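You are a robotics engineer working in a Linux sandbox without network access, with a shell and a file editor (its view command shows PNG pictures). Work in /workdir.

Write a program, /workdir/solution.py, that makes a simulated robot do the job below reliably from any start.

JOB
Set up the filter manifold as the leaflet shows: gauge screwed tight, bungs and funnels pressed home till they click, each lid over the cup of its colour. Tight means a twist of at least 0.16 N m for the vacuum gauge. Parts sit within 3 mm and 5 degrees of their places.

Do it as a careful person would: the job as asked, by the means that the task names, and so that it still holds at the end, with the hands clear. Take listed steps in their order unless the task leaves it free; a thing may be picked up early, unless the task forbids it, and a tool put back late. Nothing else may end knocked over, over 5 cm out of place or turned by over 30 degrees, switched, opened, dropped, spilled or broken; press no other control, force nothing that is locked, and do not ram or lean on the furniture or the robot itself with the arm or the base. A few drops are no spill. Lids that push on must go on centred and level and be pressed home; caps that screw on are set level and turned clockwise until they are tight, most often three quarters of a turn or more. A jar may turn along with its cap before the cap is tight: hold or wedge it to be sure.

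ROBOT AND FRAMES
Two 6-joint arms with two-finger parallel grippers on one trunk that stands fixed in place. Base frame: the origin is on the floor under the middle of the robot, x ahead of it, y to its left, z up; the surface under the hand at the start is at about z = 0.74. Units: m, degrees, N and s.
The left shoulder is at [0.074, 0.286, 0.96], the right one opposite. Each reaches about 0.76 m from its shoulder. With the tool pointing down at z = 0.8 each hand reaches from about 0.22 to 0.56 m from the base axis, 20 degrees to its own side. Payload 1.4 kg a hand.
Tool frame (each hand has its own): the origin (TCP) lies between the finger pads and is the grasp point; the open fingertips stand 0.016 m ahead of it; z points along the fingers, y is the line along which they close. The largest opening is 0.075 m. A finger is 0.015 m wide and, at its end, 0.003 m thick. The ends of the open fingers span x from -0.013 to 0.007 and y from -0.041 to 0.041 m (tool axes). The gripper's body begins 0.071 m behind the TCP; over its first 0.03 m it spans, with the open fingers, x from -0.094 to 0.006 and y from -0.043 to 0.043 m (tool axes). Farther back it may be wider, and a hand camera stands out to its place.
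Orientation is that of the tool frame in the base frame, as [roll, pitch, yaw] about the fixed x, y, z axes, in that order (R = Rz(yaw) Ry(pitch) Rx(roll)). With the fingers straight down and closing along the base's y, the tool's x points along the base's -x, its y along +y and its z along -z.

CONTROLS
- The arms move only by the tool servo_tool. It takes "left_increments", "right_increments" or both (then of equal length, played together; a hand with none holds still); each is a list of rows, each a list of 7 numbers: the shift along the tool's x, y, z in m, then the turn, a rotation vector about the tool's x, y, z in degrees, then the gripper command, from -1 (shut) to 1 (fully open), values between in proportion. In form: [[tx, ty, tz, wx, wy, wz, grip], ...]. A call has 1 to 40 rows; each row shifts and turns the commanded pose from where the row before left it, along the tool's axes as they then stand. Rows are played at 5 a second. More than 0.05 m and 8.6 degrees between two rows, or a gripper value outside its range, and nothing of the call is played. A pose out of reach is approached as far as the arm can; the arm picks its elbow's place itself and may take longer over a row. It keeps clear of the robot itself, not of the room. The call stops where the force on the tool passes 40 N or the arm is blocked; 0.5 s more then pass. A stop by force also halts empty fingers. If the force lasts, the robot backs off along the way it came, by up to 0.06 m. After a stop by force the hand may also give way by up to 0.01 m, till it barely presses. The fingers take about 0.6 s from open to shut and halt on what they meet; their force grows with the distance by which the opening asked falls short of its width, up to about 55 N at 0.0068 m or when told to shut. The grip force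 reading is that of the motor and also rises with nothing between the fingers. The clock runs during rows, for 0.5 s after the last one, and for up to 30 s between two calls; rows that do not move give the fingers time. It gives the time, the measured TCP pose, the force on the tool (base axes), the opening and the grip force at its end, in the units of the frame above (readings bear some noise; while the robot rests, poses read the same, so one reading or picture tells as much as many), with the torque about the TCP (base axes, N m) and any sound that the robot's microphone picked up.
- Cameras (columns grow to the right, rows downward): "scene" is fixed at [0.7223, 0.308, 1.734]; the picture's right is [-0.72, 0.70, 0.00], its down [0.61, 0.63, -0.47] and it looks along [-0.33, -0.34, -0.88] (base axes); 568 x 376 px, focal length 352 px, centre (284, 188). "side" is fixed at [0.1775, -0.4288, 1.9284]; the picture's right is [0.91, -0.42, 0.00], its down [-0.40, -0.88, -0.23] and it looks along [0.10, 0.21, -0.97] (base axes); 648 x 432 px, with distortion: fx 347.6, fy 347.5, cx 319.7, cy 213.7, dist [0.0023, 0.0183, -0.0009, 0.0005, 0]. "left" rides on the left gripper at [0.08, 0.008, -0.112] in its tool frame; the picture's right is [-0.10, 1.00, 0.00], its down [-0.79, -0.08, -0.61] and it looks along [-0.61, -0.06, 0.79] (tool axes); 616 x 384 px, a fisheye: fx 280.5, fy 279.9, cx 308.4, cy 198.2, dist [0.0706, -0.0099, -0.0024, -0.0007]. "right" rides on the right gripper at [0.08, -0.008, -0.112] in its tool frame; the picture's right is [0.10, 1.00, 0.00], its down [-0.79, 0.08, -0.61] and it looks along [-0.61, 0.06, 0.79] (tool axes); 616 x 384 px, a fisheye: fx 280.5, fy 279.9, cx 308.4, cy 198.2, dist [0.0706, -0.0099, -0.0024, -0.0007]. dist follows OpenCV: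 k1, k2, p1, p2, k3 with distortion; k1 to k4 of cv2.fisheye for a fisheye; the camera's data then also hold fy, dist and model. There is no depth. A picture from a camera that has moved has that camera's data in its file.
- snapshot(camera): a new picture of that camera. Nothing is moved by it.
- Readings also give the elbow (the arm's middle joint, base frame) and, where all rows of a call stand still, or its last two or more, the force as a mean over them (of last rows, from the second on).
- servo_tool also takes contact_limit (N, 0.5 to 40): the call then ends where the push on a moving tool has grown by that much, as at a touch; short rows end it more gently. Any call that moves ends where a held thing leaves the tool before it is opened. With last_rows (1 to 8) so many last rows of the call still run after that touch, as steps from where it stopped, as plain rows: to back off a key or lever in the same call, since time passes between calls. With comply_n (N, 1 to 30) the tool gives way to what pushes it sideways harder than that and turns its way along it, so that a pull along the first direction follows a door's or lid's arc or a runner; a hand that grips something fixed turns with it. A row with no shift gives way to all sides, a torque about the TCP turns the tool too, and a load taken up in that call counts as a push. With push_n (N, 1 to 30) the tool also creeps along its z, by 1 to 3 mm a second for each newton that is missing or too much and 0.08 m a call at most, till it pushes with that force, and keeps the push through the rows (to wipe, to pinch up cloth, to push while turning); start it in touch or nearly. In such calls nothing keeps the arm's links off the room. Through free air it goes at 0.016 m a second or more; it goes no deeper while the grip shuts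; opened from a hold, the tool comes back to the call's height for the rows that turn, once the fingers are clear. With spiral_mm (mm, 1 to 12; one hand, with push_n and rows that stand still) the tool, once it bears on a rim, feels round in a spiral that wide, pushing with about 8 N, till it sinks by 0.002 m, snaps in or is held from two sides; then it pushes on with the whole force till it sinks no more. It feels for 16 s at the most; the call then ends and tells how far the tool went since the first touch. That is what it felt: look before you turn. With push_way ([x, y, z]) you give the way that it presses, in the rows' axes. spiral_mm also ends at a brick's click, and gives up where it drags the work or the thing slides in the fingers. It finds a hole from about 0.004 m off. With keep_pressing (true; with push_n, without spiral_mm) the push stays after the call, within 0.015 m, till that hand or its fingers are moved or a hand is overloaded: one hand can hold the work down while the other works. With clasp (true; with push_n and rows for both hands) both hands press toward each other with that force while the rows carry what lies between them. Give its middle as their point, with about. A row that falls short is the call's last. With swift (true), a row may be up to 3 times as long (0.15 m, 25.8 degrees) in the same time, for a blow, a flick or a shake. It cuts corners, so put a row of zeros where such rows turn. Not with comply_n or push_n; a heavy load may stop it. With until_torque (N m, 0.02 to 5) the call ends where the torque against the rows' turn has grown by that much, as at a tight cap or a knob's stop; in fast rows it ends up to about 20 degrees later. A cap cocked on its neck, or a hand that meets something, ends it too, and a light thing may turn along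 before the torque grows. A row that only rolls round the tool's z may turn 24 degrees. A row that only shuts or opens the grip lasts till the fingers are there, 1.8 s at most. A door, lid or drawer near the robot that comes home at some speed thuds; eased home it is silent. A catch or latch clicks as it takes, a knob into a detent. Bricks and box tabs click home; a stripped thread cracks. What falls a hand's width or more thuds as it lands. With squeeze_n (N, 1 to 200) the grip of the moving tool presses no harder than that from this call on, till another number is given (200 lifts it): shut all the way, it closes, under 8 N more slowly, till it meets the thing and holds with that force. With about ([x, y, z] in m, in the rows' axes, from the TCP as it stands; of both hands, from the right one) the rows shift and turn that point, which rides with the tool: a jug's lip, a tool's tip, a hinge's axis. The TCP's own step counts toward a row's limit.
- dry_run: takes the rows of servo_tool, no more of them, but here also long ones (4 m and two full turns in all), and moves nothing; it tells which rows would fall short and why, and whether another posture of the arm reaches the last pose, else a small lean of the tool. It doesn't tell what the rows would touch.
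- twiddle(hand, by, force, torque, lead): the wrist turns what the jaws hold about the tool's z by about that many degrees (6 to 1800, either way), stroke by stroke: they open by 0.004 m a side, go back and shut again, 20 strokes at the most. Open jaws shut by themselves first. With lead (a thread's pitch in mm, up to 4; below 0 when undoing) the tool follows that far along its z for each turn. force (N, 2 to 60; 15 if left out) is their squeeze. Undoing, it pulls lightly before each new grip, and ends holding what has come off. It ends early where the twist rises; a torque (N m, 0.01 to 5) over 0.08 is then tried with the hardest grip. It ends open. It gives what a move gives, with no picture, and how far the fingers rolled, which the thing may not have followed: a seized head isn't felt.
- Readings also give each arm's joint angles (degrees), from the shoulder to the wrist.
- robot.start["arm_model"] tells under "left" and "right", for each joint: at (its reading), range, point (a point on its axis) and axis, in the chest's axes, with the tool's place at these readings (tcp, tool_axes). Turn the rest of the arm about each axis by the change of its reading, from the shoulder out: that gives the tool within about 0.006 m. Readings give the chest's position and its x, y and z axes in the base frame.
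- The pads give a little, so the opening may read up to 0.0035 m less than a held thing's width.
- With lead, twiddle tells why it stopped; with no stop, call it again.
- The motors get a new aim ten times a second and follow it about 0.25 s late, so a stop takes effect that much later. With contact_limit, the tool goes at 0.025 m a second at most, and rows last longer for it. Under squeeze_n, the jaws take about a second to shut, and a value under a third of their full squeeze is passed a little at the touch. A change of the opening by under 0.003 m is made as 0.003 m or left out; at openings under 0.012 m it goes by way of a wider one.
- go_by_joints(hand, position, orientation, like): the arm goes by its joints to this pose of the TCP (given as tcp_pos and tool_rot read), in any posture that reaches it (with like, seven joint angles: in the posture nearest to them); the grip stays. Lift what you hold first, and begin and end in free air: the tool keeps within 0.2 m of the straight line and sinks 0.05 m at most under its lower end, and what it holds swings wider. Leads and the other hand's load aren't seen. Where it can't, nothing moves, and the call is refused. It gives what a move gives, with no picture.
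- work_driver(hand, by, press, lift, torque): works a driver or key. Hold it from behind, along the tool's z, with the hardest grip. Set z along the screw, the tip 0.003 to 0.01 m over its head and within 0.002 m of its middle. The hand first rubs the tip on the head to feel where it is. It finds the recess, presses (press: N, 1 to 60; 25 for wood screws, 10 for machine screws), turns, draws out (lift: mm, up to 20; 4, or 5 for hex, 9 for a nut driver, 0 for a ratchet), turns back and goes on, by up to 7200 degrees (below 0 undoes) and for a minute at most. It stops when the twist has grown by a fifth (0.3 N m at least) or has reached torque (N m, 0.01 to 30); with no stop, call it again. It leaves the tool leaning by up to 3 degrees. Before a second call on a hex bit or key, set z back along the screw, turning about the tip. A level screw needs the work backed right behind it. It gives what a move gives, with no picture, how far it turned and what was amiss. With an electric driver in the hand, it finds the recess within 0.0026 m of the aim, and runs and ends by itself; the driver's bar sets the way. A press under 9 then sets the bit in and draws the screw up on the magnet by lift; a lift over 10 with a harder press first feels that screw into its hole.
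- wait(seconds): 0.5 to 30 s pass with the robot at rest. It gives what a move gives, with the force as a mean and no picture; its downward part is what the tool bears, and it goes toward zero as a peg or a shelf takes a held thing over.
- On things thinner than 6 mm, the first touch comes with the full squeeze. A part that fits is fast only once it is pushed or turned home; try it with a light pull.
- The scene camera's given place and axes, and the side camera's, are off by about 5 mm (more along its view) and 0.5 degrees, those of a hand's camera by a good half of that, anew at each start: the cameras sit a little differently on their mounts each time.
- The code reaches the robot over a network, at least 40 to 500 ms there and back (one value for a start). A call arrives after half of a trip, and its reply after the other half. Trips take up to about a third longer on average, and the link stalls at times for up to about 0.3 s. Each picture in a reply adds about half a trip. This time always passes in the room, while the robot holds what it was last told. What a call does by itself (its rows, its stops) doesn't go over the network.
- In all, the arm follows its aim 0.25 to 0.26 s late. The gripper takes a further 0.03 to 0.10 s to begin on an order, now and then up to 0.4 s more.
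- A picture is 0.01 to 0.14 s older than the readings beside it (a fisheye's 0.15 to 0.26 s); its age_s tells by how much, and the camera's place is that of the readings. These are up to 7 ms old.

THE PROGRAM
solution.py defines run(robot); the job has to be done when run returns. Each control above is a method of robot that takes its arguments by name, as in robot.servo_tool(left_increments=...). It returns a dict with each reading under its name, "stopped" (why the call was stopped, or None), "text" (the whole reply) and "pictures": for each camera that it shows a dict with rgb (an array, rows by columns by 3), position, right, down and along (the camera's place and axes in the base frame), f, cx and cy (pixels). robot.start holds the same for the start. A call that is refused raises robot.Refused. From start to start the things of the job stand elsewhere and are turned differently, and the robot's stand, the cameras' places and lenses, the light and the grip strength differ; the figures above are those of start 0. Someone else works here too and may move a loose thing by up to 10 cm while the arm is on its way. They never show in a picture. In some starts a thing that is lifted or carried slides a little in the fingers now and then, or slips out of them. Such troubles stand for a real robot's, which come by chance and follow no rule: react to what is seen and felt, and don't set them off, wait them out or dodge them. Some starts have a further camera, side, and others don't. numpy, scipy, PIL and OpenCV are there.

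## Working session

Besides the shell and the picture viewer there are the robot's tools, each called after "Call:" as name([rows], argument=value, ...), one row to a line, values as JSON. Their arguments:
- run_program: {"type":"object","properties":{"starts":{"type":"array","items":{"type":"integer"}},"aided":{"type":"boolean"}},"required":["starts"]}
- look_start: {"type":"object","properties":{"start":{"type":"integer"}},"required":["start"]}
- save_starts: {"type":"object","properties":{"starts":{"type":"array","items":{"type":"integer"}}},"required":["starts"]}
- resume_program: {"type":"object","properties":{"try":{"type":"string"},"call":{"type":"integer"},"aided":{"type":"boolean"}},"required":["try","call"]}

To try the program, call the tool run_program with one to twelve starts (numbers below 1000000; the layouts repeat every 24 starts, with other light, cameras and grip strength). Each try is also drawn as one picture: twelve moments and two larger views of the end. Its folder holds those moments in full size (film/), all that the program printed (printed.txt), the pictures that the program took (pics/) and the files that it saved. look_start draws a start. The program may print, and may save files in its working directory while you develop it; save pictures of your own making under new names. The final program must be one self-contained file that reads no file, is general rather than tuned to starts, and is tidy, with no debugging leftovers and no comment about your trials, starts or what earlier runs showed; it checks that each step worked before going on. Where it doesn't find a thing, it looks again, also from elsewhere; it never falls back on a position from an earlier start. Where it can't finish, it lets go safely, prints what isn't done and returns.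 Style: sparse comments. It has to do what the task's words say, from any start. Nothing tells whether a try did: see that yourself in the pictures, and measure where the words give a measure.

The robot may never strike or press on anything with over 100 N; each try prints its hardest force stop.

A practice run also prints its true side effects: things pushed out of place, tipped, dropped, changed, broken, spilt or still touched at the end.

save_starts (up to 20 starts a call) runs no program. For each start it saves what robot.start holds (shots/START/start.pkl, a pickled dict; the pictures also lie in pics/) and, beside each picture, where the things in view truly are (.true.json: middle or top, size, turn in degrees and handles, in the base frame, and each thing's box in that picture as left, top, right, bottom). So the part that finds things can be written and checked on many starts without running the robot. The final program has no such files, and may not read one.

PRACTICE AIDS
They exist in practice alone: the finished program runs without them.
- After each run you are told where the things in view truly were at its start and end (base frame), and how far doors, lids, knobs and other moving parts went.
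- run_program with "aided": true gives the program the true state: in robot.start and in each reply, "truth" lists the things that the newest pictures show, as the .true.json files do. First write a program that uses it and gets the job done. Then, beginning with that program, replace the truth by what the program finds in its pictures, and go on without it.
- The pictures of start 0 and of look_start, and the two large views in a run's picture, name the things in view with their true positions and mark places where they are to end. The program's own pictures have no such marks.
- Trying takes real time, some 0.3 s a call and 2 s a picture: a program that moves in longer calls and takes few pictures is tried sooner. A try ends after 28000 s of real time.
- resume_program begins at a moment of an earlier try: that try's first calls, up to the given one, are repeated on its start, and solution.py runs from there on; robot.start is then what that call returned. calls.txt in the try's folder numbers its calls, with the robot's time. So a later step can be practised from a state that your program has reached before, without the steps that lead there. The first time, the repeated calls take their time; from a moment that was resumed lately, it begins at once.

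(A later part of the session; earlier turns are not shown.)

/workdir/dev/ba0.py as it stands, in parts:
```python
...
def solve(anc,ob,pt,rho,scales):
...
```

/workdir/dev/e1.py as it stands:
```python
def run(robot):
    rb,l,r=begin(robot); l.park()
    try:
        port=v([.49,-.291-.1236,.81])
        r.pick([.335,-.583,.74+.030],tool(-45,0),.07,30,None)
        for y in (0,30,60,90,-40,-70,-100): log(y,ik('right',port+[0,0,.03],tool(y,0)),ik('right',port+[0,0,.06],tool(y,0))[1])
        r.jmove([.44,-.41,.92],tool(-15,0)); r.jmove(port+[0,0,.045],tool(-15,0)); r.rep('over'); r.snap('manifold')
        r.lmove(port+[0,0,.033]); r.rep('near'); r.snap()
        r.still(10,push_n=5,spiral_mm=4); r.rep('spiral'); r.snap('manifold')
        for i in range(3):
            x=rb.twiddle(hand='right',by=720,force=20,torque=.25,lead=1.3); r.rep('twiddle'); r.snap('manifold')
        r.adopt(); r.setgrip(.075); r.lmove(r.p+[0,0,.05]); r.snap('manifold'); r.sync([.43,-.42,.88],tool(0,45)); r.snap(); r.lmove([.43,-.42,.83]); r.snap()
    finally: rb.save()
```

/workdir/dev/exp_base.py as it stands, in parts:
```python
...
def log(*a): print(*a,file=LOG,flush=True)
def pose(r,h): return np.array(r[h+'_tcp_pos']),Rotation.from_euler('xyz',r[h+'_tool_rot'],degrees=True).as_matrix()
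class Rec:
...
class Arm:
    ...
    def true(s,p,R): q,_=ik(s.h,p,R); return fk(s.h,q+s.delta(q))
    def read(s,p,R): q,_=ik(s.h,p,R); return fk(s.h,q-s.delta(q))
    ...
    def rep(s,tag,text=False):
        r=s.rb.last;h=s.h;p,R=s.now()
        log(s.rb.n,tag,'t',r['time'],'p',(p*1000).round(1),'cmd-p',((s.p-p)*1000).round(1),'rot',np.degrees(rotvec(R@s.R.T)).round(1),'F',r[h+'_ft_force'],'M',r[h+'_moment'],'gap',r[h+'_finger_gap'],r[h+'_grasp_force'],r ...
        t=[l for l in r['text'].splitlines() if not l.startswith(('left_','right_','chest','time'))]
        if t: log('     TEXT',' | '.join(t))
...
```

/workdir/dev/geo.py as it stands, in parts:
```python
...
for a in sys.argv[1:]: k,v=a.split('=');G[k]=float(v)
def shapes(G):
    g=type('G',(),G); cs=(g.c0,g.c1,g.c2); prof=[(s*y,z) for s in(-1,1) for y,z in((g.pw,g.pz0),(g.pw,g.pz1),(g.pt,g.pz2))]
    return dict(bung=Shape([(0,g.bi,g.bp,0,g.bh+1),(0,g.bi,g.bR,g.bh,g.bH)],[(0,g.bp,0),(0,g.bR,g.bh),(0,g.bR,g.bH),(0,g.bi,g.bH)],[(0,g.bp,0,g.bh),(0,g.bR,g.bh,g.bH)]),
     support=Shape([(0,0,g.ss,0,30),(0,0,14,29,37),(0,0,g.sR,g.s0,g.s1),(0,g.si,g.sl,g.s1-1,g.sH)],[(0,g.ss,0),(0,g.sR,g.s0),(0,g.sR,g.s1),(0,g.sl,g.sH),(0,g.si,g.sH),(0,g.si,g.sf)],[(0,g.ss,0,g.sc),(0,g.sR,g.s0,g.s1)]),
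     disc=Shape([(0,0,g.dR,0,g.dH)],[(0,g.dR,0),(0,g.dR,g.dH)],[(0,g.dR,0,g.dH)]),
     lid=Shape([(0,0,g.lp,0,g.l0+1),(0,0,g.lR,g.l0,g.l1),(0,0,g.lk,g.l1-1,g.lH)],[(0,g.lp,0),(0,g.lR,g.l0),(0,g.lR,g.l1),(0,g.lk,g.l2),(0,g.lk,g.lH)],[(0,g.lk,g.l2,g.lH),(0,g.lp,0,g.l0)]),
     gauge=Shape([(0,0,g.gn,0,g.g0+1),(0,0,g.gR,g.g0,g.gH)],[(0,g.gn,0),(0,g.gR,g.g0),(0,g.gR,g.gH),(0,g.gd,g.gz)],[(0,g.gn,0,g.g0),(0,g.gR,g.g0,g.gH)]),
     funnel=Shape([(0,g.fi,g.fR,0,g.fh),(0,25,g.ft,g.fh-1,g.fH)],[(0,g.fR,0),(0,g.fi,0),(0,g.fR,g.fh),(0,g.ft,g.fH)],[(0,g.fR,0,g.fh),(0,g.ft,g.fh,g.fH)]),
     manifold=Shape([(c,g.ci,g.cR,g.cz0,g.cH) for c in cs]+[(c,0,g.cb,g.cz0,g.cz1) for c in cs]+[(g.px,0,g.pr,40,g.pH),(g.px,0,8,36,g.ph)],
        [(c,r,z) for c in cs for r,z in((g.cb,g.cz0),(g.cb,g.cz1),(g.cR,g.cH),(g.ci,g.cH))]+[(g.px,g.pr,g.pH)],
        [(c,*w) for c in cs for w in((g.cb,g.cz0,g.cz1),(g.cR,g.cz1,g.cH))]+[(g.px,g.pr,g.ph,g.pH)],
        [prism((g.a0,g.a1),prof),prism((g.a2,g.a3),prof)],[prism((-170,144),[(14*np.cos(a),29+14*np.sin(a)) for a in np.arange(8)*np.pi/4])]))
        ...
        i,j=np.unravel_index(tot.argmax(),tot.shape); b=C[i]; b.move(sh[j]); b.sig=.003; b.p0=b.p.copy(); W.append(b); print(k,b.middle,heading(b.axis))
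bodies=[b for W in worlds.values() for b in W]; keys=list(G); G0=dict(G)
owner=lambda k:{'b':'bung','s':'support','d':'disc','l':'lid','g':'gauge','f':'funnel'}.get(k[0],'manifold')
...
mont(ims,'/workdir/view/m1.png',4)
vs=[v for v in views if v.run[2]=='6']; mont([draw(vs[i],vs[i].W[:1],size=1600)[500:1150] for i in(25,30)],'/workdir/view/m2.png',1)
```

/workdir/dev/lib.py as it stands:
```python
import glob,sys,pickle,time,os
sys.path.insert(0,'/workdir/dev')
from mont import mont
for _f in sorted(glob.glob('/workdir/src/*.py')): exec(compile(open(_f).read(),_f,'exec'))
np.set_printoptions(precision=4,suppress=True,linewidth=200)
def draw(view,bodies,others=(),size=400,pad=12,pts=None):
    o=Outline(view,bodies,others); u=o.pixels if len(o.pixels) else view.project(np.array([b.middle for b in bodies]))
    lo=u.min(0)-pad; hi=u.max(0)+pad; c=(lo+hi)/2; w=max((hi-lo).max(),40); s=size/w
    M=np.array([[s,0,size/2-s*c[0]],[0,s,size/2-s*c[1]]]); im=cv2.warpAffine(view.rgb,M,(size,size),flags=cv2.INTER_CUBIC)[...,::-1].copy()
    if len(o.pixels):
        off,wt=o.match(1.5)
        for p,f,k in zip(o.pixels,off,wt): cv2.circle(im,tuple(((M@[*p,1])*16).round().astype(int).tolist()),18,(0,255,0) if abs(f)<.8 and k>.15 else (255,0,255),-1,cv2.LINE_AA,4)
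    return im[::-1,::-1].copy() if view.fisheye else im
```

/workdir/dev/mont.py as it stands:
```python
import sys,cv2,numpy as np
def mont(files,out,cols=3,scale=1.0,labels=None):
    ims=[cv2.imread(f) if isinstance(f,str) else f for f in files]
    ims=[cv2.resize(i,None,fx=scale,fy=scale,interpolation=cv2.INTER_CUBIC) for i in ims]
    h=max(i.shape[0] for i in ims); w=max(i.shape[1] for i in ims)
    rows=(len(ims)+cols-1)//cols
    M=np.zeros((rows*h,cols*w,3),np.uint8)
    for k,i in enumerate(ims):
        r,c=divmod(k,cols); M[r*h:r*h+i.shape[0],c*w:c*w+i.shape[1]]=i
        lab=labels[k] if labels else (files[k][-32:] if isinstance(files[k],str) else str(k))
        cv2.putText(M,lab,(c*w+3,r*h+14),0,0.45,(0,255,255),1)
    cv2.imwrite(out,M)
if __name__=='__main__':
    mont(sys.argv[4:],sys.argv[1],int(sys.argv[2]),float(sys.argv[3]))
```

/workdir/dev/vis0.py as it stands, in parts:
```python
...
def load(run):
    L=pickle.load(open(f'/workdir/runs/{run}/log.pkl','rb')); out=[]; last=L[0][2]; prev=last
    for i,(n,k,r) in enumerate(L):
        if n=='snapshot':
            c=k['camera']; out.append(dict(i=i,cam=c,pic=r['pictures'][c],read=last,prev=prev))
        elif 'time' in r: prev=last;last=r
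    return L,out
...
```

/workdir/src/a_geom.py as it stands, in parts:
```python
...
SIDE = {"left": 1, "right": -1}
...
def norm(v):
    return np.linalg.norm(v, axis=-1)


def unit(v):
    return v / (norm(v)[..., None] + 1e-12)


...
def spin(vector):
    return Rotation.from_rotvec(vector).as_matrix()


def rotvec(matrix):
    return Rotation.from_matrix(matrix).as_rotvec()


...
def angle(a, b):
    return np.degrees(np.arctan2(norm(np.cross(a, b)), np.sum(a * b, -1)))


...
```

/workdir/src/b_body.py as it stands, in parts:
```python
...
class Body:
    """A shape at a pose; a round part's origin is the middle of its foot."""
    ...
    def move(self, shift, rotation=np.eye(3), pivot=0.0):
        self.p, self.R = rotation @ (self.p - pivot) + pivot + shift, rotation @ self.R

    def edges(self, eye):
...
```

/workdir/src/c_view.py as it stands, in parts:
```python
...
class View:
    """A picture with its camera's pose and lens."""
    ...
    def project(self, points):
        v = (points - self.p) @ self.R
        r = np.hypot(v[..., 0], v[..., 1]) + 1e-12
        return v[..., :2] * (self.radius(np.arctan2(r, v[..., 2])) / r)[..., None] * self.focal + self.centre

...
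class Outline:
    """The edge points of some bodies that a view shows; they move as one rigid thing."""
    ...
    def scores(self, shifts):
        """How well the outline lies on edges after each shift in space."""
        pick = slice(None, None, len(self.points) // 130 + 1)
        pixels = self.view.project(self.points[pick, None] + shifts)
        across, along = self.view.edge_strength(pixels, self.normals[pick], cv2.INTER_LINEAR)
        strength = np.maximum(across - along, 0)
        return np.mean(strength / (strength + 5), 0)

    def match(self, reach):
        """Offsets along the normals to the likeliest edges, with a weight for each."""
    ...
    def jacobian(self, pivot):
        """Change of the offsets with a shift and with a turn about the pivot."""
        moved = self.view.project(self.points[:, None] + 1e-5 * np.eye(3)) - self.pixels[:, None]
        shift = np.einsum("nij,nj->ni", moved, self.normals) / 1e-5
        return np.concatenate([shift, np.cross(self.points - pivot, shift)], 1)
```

View /workdir/view/m1.png

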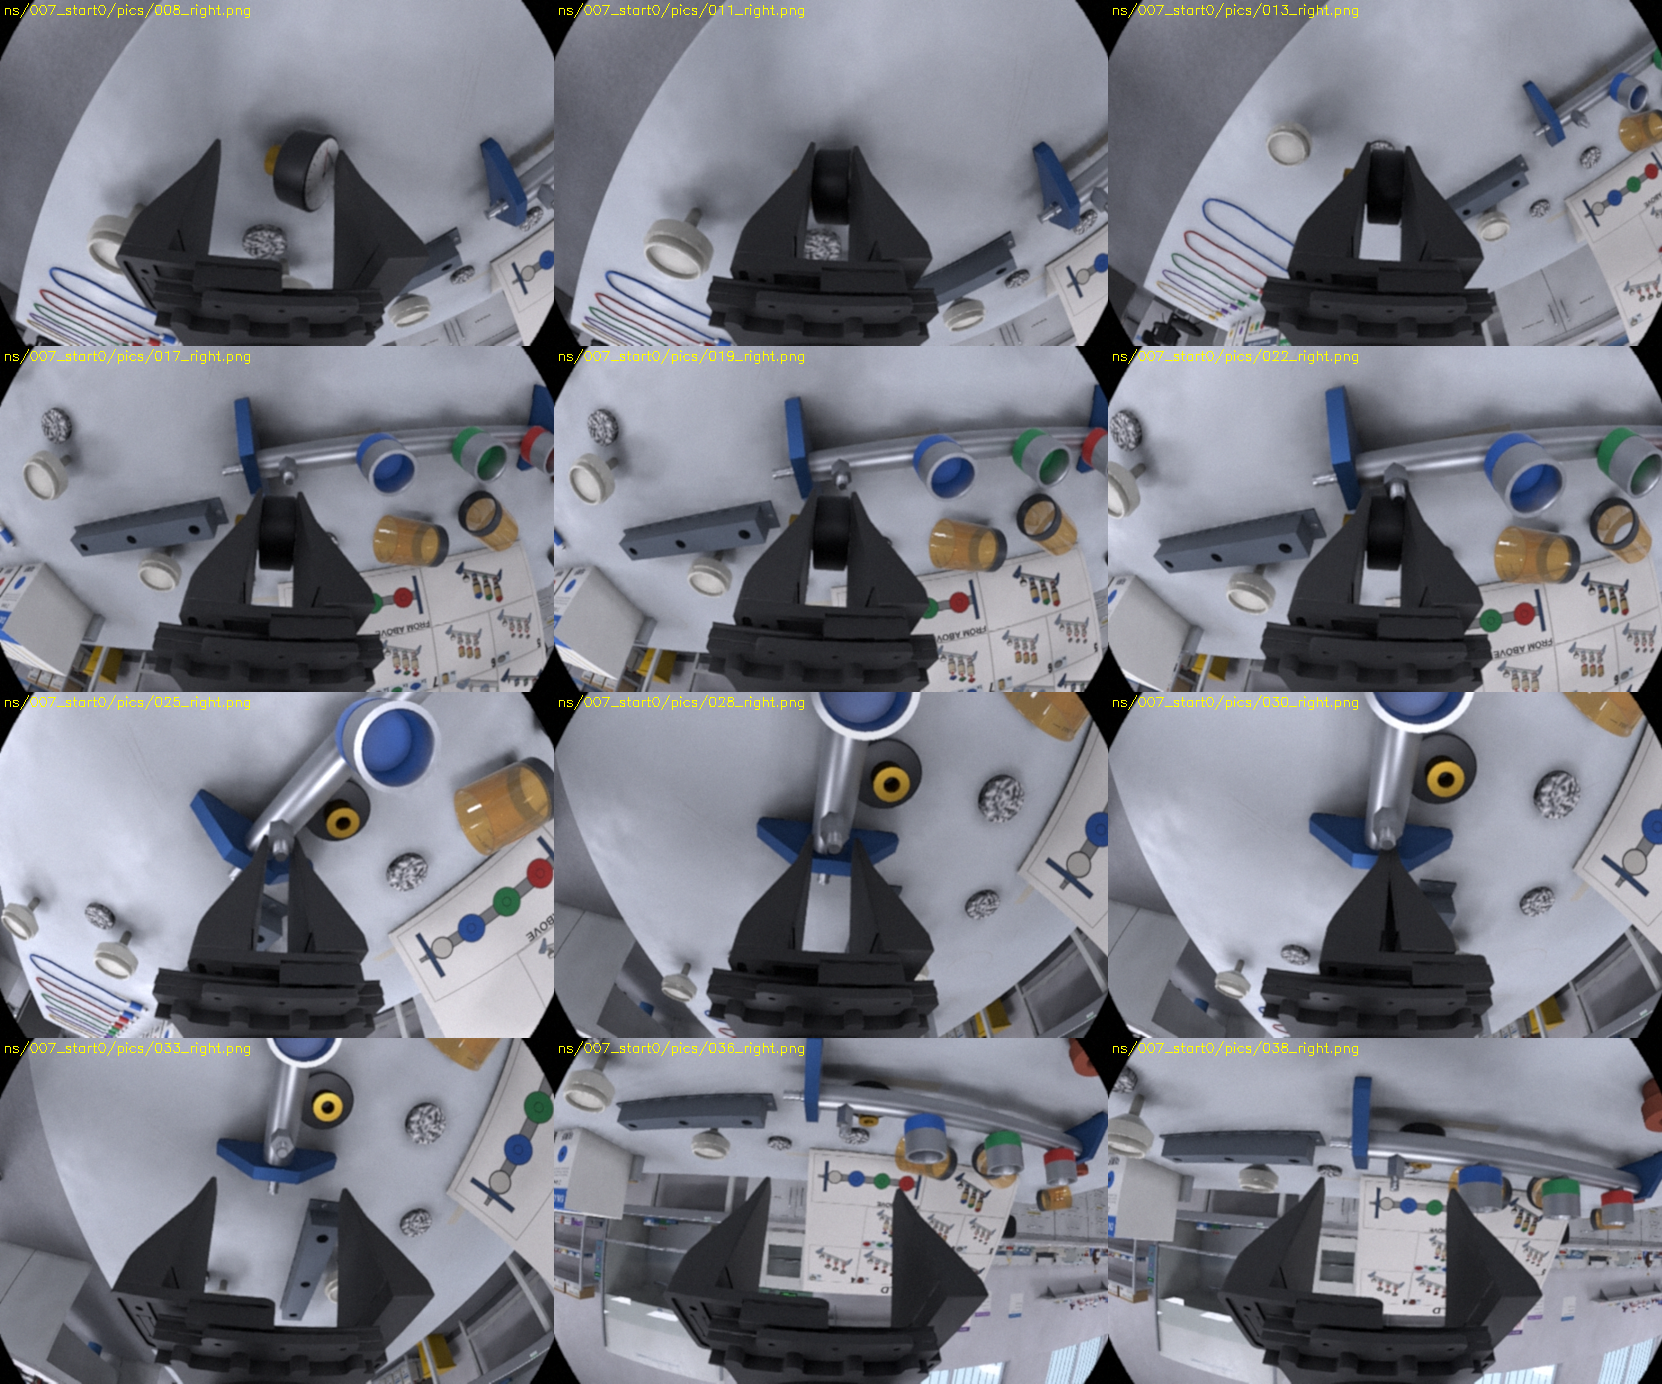

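```bash
cd /workdir; export OMP_NUM_THREADS=1 OPENBLAS_NUM_THREADS=1; head -20 runs/007_start0/calls.txt | cut -c1-200; python3 - <<'E'
import re
s=open('/workdir/dev/geo.py').read()
a=s.index("bodies=[b for W in worlds")
open('/workdir/dev/geo_head.py','w').write(s[:a]+"""
out=[]
for v in views:
    if v.run[2]=='6' or min(norm(b.middle-v.p) for b in v.W)<.2: out.append(dict(run=v.run,rgb=v.rgb,p=v.p,R=v.R,focal=v.focal,centre=v.centre,dist=v.dist,free=v.free))
pickle.dump((out,{k:[(b.kind,b.p,b.R) for b in W] for k,W in worlds.items()}),open('/workdir/dev/closeviews.pkl','wb')); print(len(out))
""")
E
time python3 dev/geo_head.py bp=14.5 bh=16
```

```text
1 0.9 s go_by_joints
2 1.8 s go_by_joints
3 4.8 s servo_tool
4 6.7 s servo_tool
5 8.5 s servo_tool
6 9.9 s servo_tool
7 10.1 s snapshot
8 13.2 s servo_tool
9 13.3 s snapshot
10 15.7 s servo_tool
11 15.8 s snapshot
12 17.5 s servo_tool
13 18.6 s servo_tool
14 18.7 s snapshot
15 19.6 s servo_tool
16 19.8 s snapshot
17 41.7 s servo_tool
18 41.8 s snapshot
19 59.1 s twiddle
20 59.2 s snapshot
004_start0 [ 0.004  0.006 -0.004]
gauge [ 0.349  -0.577   0.7588] 0.0
funnel [ 0.6169 -0.2833  0.768 ] -112.00000000000001
funnel [0.7277 0.1171 0.768 ] 168.0
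004_start6 [-0.012  0.006 -0.002]
gauge [ 0.386  -0.4     0.7588] 0.0
funnel [ 0.6047 -0.1151  0.768 ] -152.0
funnel [0.6688 0.1762 0.768 ] 124.0
004_start7 [-0.006  0.004  0.   ]
gauge [ 0.381  -0.17    0.7588] 0.0
funnel [ 0.6257 -0.179   0.768 ] 176.0
funnel [0.3083 0.079  0.768 ] 0.0
006_start0 [ 0.002  0.006 -0.004]
gauge [ 0.351  -0.581   0.7588] 0.0
funnel [ 0.6169 -0.2833  0.768 ] -112.00000000000001
funnel [0.7277 0.1171 0.768 ] 168.0
40
real	0m20.310s
user	0m18.273s
sys	0m2.285s
```

```bash
cd /workdir; sed -i 's/r.pick(\[.335,-.583,/r.pick([.349,-.579,/; /for y in (0,30,60,90/d' dev/e1.py; cat dev/e1.py; cat src/a_geom.py dev/exp_base.py dev/e1.py > solution.py; ls dev/closeviews.pkl
```

```text
def run(robot):
    rb,l,r=begin(robot); l.park()
    try:
        port=v([.49,-.291-.1236,.81])
        r.pick([.349,-.579,.74+.030],tool(-45,0),.07,30,None)
        r.jmove([.44,-.41,.92],tool(-15,0)); r.jmove(port+[0,0,.045],tool(-15,0)); r.rep('over'); r.snap('manifold')
        r.lmove(port+[0,0,.033]); r.rep('near'); r.snap()
        r.still(10,push_n=5,spiral_mm=4); r.rep('spiral'); r.snap('manifold')
        for i in range(3):
            x=rb.twiddle(hand='right',by=720,force=20,torque=.25,lead=1.3); r.rep('twiddle'); r.snap('manifold')
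        r.adopt(); r.setgrip(.075); r.lmove(r.p+[0,0,.05]); r.snap('manifold'); r.sync([.43,-.42,.88],tool(0,45)); r.snap(); r.lmove([.43,-.42,.83]); r.snap()
    finally: rb.save()
dev/closeviews.pkl
```

Call:
run_program(starts=[0], aided=true)

```text
start 0: the program ran to its end; ended at 75 s after 31 calls; force stops 0; side effects: fm gauge on the floor; picture: runs/008_start0/film.png
truly, at the start (base frame, m): vacuum manifold middle [0.49, -0.291, 0.78], turned -90.0 degrees; filter support middle [0.44, -0.663, 0.768], turned 84.0 degrees; porous disc middle [0.669, -0.508, 0.745], turned -21.0 degrees; red funnel lid middle [0.27, -0.094, 0.754], turned 87.0 degrees; filter support middle [0.3, -0.707, 0.768], turned 155.0 degrees; porous disc middle [0.622, -0.39, 0.745], turned -45.0 degrees; green funnel lid middle [0.487, 0.159, 0.754], turned -76.0 degrees; filter support middle [0.596, -0.589, 0.768], turned 72.0 degrees; porous disc middle [0.399, -0.651, 0.745], turned 163.0 degrees; blue funnel lid middle [0.334, 0.107, 0.754], turned 166.0 degrees; rubber bung middle [0.564, -0.012, 0.754], turned -9.0 degrees; filter funnel middle [0.617, -0.285, 0.768], turned 69.0 degrees; rubber bung middle [0.286, 0.2, 0.754], turned -140.0 degrees; filter funnel middle [0.73, 0.115, 0.768], turned -15.0 degrees; rubber bung middle [0.368, -0.242, 0.754], turned -176.0 degrees; filter funnel middle [0.607, -0.169, 0.768], turned -127.0 degrees
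truly, at the end (base frame, m): vacuum manifold middle [0.49, -0.291, 0.78], turned -90.0 degrees; filter support middle [0.44, -0.663, 0.768], turned 84.0 degrees; porous disc middle [0.669, -0.508, 0.745], turned -21.0 degrees; red funnel lid middle [0.27, -0.094, 0.754], turned 87.0 degrees; filter support middle [0.3, -0.707, 0.768], turned 155.0 degrees; porous disc middle [0.622, -0.39, 0.745], turned -45.0 degrees; green funnel lid middle [0.487, 0.159, 0.754], turned -76.0 degrees; filter support middle [0.596, -0.589, 0.768], turned 72.0 degrees; porous disc middle [0.399, -0.651, 0.745], turned 163.0 degrees; blue funnel lid middle [0.334, 0.107, 0.754], turned 166.0 degrees; rubber bung middle [0.564, -0.012, 0.754], turned -9.0 degrees; filter funnel middle [0.617, -0.285, 0.768], turned 69.0 degrees; rubber bung middle [0.286, 0.2, 0.754], turned -140.0 degrees; filter funnel middle [0.73, 0.115, 0.768], turned -15.0 degrees; rubber bung middle [0.368, -0.242, 0.754], turned -176.0 degrees; filter funnel middle [0.607, -0.169, 0.768], turned -127.0 degrees
```

```bash
cd /workdir; cat runs/008_start0/log.txt | sed 's/right joints allow a turn[^]]*]//' | grep -v 'TEXT *$'; python3 dev/mont.py view/m1.png 3 0.8 $(ls runs/008_start0/pics/*right.png | tail -n +2 | head -9)
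```

```text
6 at t 9.9 p [ 348.3 -579.2  771. ] cmd-p [ 0.7  0.2 -1. ] rot [0.  0.1 0.2] F [-1.8, 2.3, 0.7] M [0.06, 0.04, 0.02] gap 0.07 0.1 
8 shut t 12.0 p [ 348.8 -579.   770.6] cmd-p [ 0.2 -0.  -0.6] rot [ 0.1 -0.1 -0. ] F [0.3, 0.6, 1.3] M [0.03, 0.02, -0.05] gap 0.0471 26.6 
10 lifted t 14.4 p [ 349.8 -578.8  917.1] cmd-p [-0.8 -0.2  2.9] rot [ 0.2  0.  -0.1] F [0.3, 0.3, -2.7] M [-0.02, -0.02, -0.03] gap 0.0471 26.2 
13 over t 17.6 p [ 489.2 -416.2  856.8] cmd-p [ 0.8  1.6 -1.8] rot [ 0.2 -0.  -0.1] F [-6.6, 2.0, -0.2] M [0.02, 0.08, 0.04] gap 0.0471 26.1 
    14 truth vacuum manifold [0.49, -0.291, 0.78] -90.0 0
15 near t 18.6 p [ 490.2 -415.6  845.4] cmd-p [-0.2  1.  -2.4] rot [ 0.1 -0.3 -0.1] F [-0.2, 0.8, 1.4] M [0.01, 0.0, 0.03] gap 0.0471 26.5 
17 spiral t 36.7 p [ 489.1 -417.7  837.8] cmd-p [0.9 3.1 5.2] rot [ 1.1  0.4 -0.1] F [4.2, -1.2, 7.8] M [0.03, -0.09, 0.05] gap 0.0471 25.9 
     TEXT  | the right tool went since the first touch: [0.0003, -0.0001, 0.0]
    18 truth vacuum manifold [0.49, -0.291, 0.78] -90.0 0
19 twiddle t 63.6 p [ 496.6 -411.4  836.7] cmd-p [-6.6 -3.2  6.3] rot [   0.1    0.7 -120.6] F [-0.8, 0.4, 1.6] M [0.0, 0.03, 0.01] gap 0.0 9.4 the grip shut on nothing
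     TEXT heard: thud, thud | fingers rolled: 100.0 | strokes: 2 | stopped: the grip shut on nothing
    20 truth vacuum manifold [0.49, -0.291, 0.78] -90.0 0
21 twiddle t 66.0 p [ 496.6 -411.4  836.7] cmd-p [-6.6 -3.2  6.3] rot [   0.1    0.7 -120.6] F [-1.9, 0.5, 1.1] M [0.02, 0.04, 0.03] gap 0.0 9.9 the jaws are shut, and hold nothing
     TEXT fingers rolled: 0.0 | strokes: 0 | stopped: the jaws are shut, and hold nothing
    22 truth vacuum manifold [0.49, -0.291, 0.78] -90.0 0
23 twiddle t 68.3 p [ 496.6 -411.4  836.7] cmd-p [-6.6 -3.2  6.3] rot [   0.1    0.7 -120.6] F [-1.7, 0.2, -0.2] M [0.0, 0.04, 0.01] gap 0.0 9.4 the jaws are shut, and hold nothing
     TEXT fingers rolled: 0.0 | strokes: 0 | stopped: the jaws are shut, and hold nothing
    24 truth vacuum manifold [0.49, -0.291, 0.78] -90.0 0
    27 truth vacuum manifold [0.49, -0.291, 0.78] -90.0 0
```

View /workdir/view/m1.png

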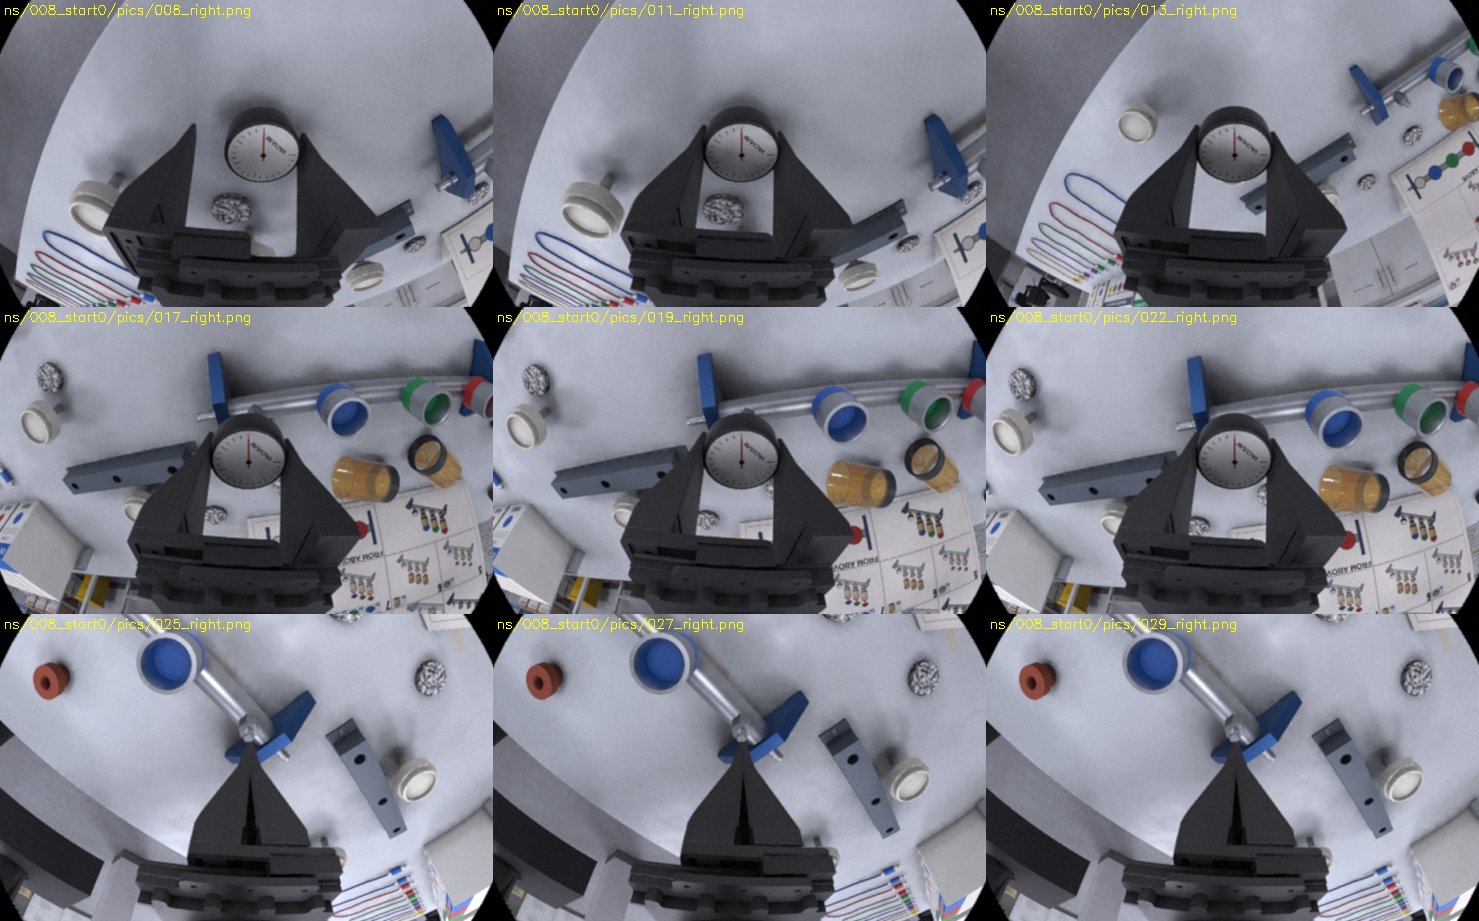

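```bash
cd /workdir; export OMP_NUM_THREADS=1 OPENBLAS_NUM_THREADS=1; cat > dev/geo2.py <<'E'
from lib import *
import lib
src=open('/workdir/dev/geo.py').read()
G=dict(bp=14.5,bh=16,bR=19,bH=28,bi=7.25, ss=5.5,sc=22,s0=37,s1=49,sR=27,sl=24.3,si=21.5,sf=50,sH=56, dR=20,dH=10, lp=22.5,l0=8,l1=10,lR=29,lk=8.5,l2=16,lH=28,
 gn=10,g0=16,gR=24,gH=37,gd=22,gz=38, fR=28,fh=16,fi=25,ft=27.3,fH=75, c0=-130.7,c1=-40.7,c2=49.4,cR=18.9,ci=15.65,cb=19.1,cz0=46.3,cz1=60,cH=80,px=123.6,pr=3.7,pH=70,ph=58,
 a0=-181.5,a1=-169.8,a2=148.8,a3=160.6,pw=55,pt=18,pz0=2,pz1=11.5,pz2=48)
for a in sys.argv[1:]: k,v=a.split('=');G[k]=float(v)
exec(src[src.index('def shapes'):src.index('SHAPES=')]); SH=lib.SHAPES=shapes(G)
D,W=pickle.load(open('/workdir/dev/closeviews.pkl','rb')); pairs=[]
def cube(r,st): g=np.arange(-r,r+1e-6,st); return np.stack(np.meshgrid(g,g,g),-1).reshape(-1,3)
for d in D:
    v=View.__new__(View); v.__dict__.update(d); v.fisheye=True; v._slopes=None
    B=[Body(*b) for b in W[v.run]]
    for b in B:
        big=b.kind=='manifold'
        if norm(b.middle-v.p)>(.26 if big else .21): continue
        b2=b.at(b.p); others=[c for c in B if c is not b]; o=Outline(v,[b2],others)
        if len(o.points)<(.5 if big else .75)*o.possible: continue
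        for r,st in((.008,.001),(.001,.00033)):
            o=Outline(v,[b2],others); sh=cube(r,st); sc=o.scores(sh); b2.move(sh[sc.argmax()])
        b2.p0,b2.R0=b2.p.copy(),b2.R.copy(); pairs.append((v,b2,others,sc.max()))
import collections; print(collections.Counter(b.kind for _,b,_,_ in pairs))
keys=list(G);G0=dict(G); owner=lambda k:{'b':'bung','s':'support','d':'disc','l':'lid','g':'gauge','f':'funnel'}.get(k[0],'manifold')
fixed=dict(bH=28,bR=19,sH=56,sR=27,dR=20,dH=10,lH=28,lR=29,cH=80,a0=-181.5,gR=24,fR=28,fH=75,pw=55)
for reach in (3,3,2,2,1.5,1.5,1.5,1):
    SH=shapes(G); SD={k:shapes({**G,k:G[k]+.01})[owner(k)] for k in keys}
    n=len(keys)+6*len(pairs); H=np.zeros((n,n)); g=np.zeros(n); res=[]
    for ip,(v,b,others,_) in enumerate(pairs):
        b.shape=SH[b.kind]; o=Outline(v,[b],others)
        off,w=o.match(reach); w=w/(1+(off/(reach/2.5))**2)/.5**2; J=o.jacobian(b.middle); ks=[i for i,k in enumerate(keys) if owner(k)==b.kind]; Js=[]
        for i in ks:
            P=Body(b.kind,b.p,b.R,shape=SD[keys[i]]).edges(v.p)[0]
            Js.append(((P[o.seen]-o.points)*J[:,:3]).sum(1)/.01 if len(P)==len(o.seen) else 0*off)
        A=np.concatenate([np.array(Js).T,J],1); ib=len(keys)+6*ip; idx=np.r_[ks,ib:ib+6]; H[np.ix_(idx,idx)]+=A.T@(A*w[:,None]); g[idx]+=A.T@(w*off); res+=list(off[w>.5])
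    pr=np.r_[[1/.02 if k in fixed else 1/2 for k in keys],np.ravel([[1/.003]*3+[1/.006]*2+[1/.05] for _ in pairs])]**2
    x=np.r_[[G[k]-fixed.get(k,G0[k]) for k in keys],np.ravel([np.r_[b.p-b.p0,rotvec(b.R@b.R0.T)] for _,b,_,_ in pairs])]
    d=np.linalg.solve(H+np.diag(pr),g-pr*x); print(reach,len(res),np.median(np.abs(res)))
    for i,k in enumerate(keys): G[k]+=d[i]
    for (_,b,_,_),e in zip(pairs,d[len(keys):].reshape(-1,6)): b.move(e[:3],spin(e[3:]),b.middle)
print({k:round(float(v),2) for k,v in G.items()}); ims=[]
for k in ('bung','support','lid','gauge','funnel','disc'):
    c=[(norm(b.middle-v.p),angle(v.p-b.middle,Z),v,b) for v,b,_,_ in pairs if b.kind==k]
    for lo,hi in((0,55),(60,95)):
        c2=[x for x in c if lo<x[1]<hi]
        if c2: _,_,v,b=min(c2,key=lambda x:x[0]); ims.append(draw(v,[b]))
mont(ims,'/workdir/view/m1.png',4)
c=[(v,b) for v,b,_,_ in pairs if b.kind=='manifold' and v.run[2]=='6']; c.sort(key=lambda x:norm(x[0].p-x[1].p-x[1].R@[.12,0,.06])); mont([draw(v,[b],size=1600)[500:1150] for v,b in c[:2]],'/workdir/view/m2.png',1)
E
time python3 dev/geo2.py
```

```text
Counter({'manifold': 11, 'gauge': 4, 'lid': 3, 'bung': 2, 'disc': 2, 'support': 1})
3 6938 0.6932425200939178
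3 7128 0.41630131006240845
2 6871 0.28798338770866394
2 6874 0.25772354006767273
1.5 6527 0.23194800317287445
1.5 6516 0.2230522707104683
1.5 6497 0.21845057606697083
1 5978 0.19447112083435059
{'bp': 13.33, 'bh': 15.97, 'bR': 19.0, 'bH': 28.0, 'bi': 7.75, 'ss': 4.43, 'sc': 22.0, 's0': 36.75, 's1': 48.99, 'sR': 27.0, 'sl': 22.29, 'si': 22.21, 'sf': 50.26, 'sH': 56.0, 'dR': 20.0, 'dH': 10.0, 'lp': 21.78, 'l0': 7.57, 'l1': 9.94, 'lR': 29.0, 'lk': 8.82, 'l2': 16.39, 'lH': 28.0, 'gn': 10.24, 'g0': 17.44, 'gR': 24.0, 'gH': 36.58, 'gd': 21.91, 'gz': 36.86, 'fR': 28.0, 'fh': 16.0, 'fi': 25.0, 'ft': 27.3, 'fH': 75.0, 'c0': -130.45, 'c1': -39.98, 'c2': 50.41, 'cR': 19.07, 'ci': 15.75, 'cb': 19.17, 'cz0': 46.24, 'cz1': 60.01, 'cH': 80.0, 'px': 125.68, 'pr': 3.7, 'pH': 69.53, 'ph': 58.0, 'a0': -181.5, 'a1': -169.7, 'a2': 149.89, 'a3': 161.65, 'pw': 54.99, 'pt': 17.89, 'pz0': 1.22, 'pz1': 11.61, 'pz2': 47.72}
real	0m6.175s
user	0m5.911s
sys	0m0.435s
```

View /workdir/view/m1.png

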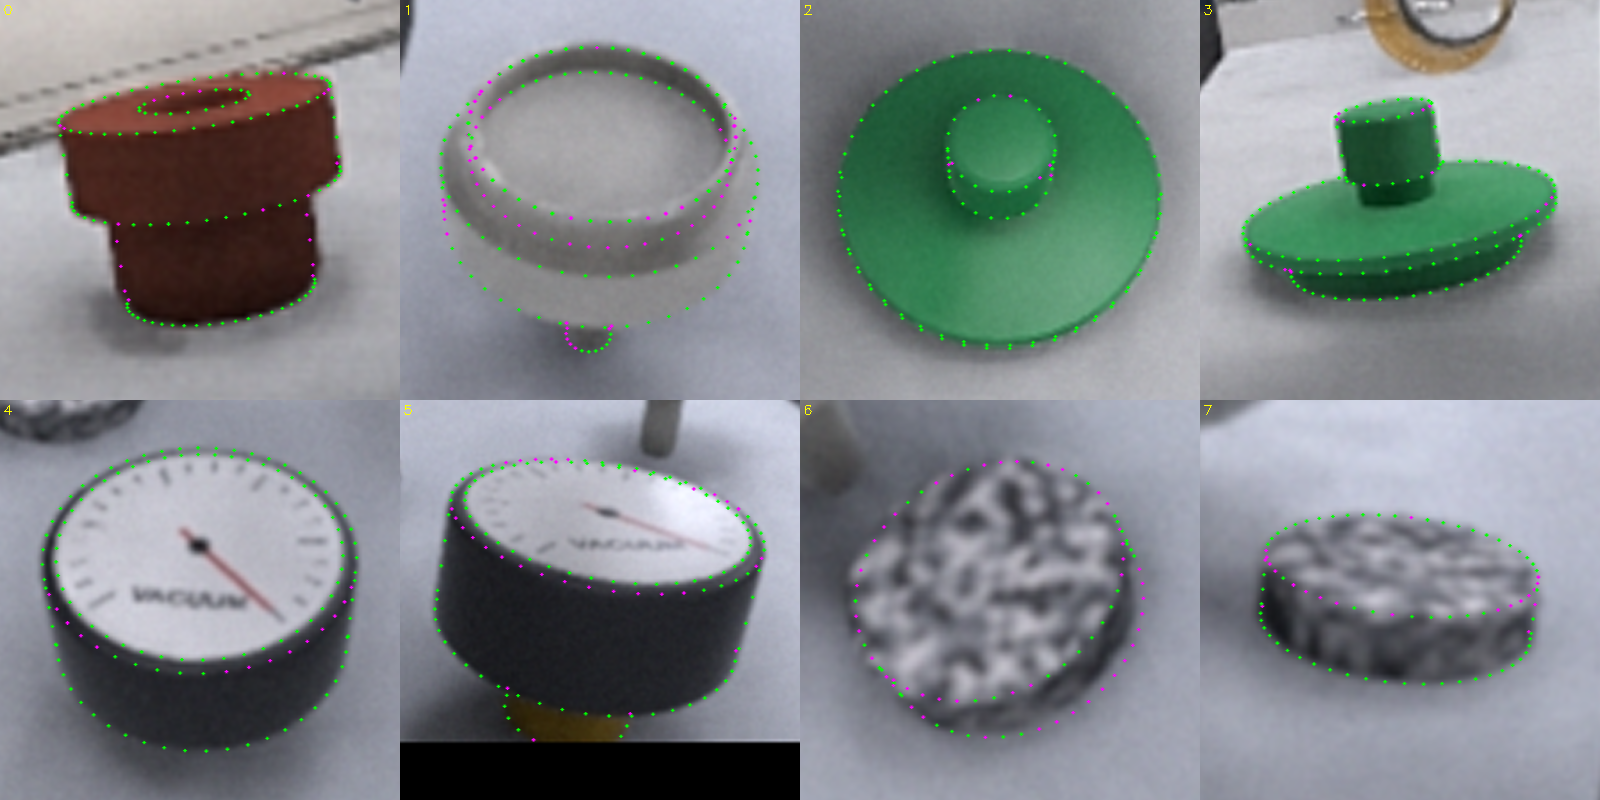

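```bash
cd /workdir; python3 dev/mont.py view/m1.png 4 0.66 $(for i in $(seq 0 23); do ls shots/$i/pics/*right.png; done); python3 - <<'E'
import json,glob,pickle
z=set()
for f in glob.glob('/workdir/shots/*/pics/*.true.json'):
    d=json.load(open(f)); d=d if isinstance(d,list) else d.get('things',d)
    for t in d: z.add((t['name'],tuple(t['size']),t['foot_top_z'][0],t['tilt']))
print(sorted(z))
E
```

```text
[('blue funnel lid', (0.058, 0.058, 0.028), 0.74, 0), ('filter funnel', (0.056, 0.056, 0.075), 0.74, 0), ('filter funnel', (0.056, 0.056, 0.075), 0.74, 90), ('filter support', (0.054, 0.054, 0.056), 0.711, 58), ('filter support', (0.054, 0.054, 0.056), 0.713, 58), ('filter support', (0.054, 0.054, 0.056), 0.717, 58), ('filter support', (0.054, 0.054, 0.056), 0.74, 0), ('green funnel lid', (0.058, 0.058, 0.028), 0.74, 0), ('porous disc', (0.04, 0.04, 0.01), 0.74, 0), ('red funnel lid', (0.058, 0.058, 0.028), 0.74, 0), ('rubber bung', (0.038, 0.038, 0.028), 0.74, 0), ('vacuum manifold', (0.363, 0.11, 0.08), 0.74, 0)]
```

View /workdir/view/m1.png

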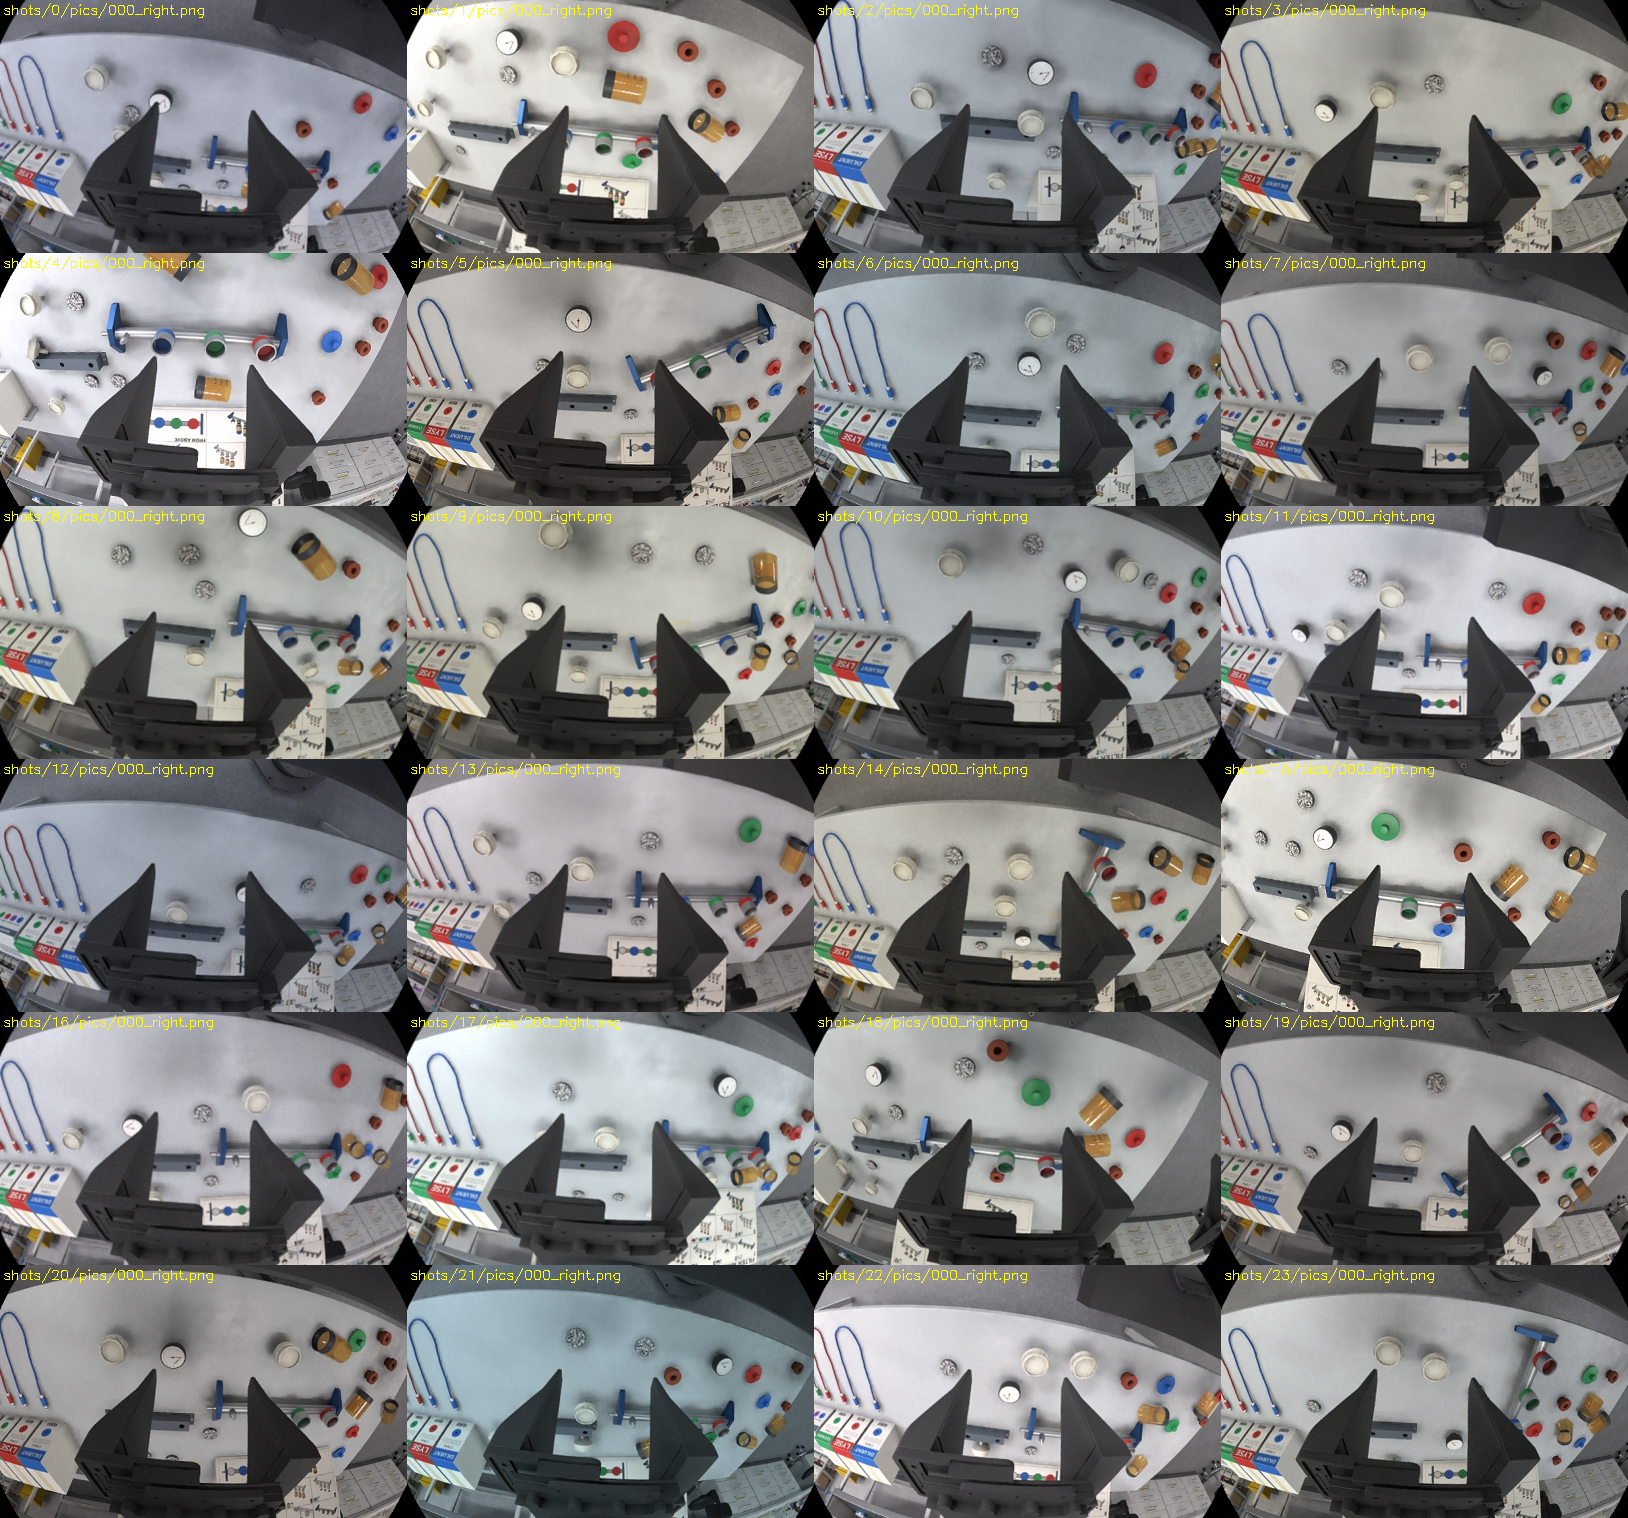

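```bash
cd /workdir; export OMP_NUM_THREADS=1 OPENBLAS_NUM_THREADS=1; cat > dev/fing.py <<'E'
from lib import *
import lib
G=dict(z0=16,xf0=6,xb0=-4,t0=3, xf1=7,xb1=-20,t1=7, xf2=7,xb2=-44,t2=16,xb3=-57)
def pts(G,s,gap=75):
    g=type('G',(),G); h=gap/2
    L=[((g.xf0,h+g.t0,g.z0),(g.xf1,h+g.t1,0)),((g.xf1,h+g.t1,0),(g.xf2,h+g.t2,-20)),((g.xb0,h,g.z0),(g.xb1,h,0)),((g.xb1,h,0),(g.xb2,h,-20)),((g.xf0,h+.8,g.z0),(g.xf0,h+2.2,g.z0)),((g.xf0,h,g.z0),(g.xb0,h,g.z0))]
    L=np.array(L)*[1,s,1]/1000; sh=np.linspace(.1,.9,8)[None,:,None]
    return (L[:,:1]+sh*(L[:,1:]-L[:,:1])).reshape(-1,3),np.repeat(unit(L[:,1]-L[:,0]),8,0)
ims=[]
for h in SIDE:
  acc=[]
  for i in range(24):
    s=pickle.load(open(f'/workdir/shots/{i}/start.pkl','rb')); v=View(s['pictures'][h]); p=np.array(s[h+'_tcp_pos']); R=Rotation.from_euler('xyz',s[h+'_tool_rot'],degrees=True).as_matrix()
    v.p=(v.p-p)@R; v.R=R.T@v.R; acc.append(np.r_[v.p,rotvec(v.R),v.focal,v.centre,s[h+'_finger_gap']])
    if i in(11,17):
        for sg,x0 in((-1,170),(1,350)):
            k=5; im=cv2.resize(v.rgb[140:250,x0:x0+80+20],None,fx=k,fy=k,interpolation=cv2.INTER_CUBIC); im=(255*(im/255)**.5).astype(np.uint8)[...,::-1].copy()
            for u in v.project(pts(G,sg)[0]): cv2.circle(im,tuple((((u-[x0,140])+.5)*k-.5).round().astype(int).tolist()),1,(0,0,255),-1)
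            ims.append(im)
  print(h,np.mean(acc,0),np.std(acc,0))
mont(ims,'/workdir/view/m1.png',4,.8)
E
python3 dev/fing.py
```

```text
left [  0.0801   0.0082  -0.1121  -0.4966  -0.5475   1.6017 280.5    279.9    308.4    198.2      0.075 ] [0.0002 0.0002 0.0002 0.0013 0.0009 0.001  0.     0.     0.     0.     0.0001]
right [  0.0801  -0.0071  -0.1129  -0.5335  -0.4839   1.4154 280.5    279.9    308.4    198.2      0.075 ] [0.0003 0.0001 0.0002 0.0012 0.0008 0.0008 0.     0.     0.     0.     0.0001]
```

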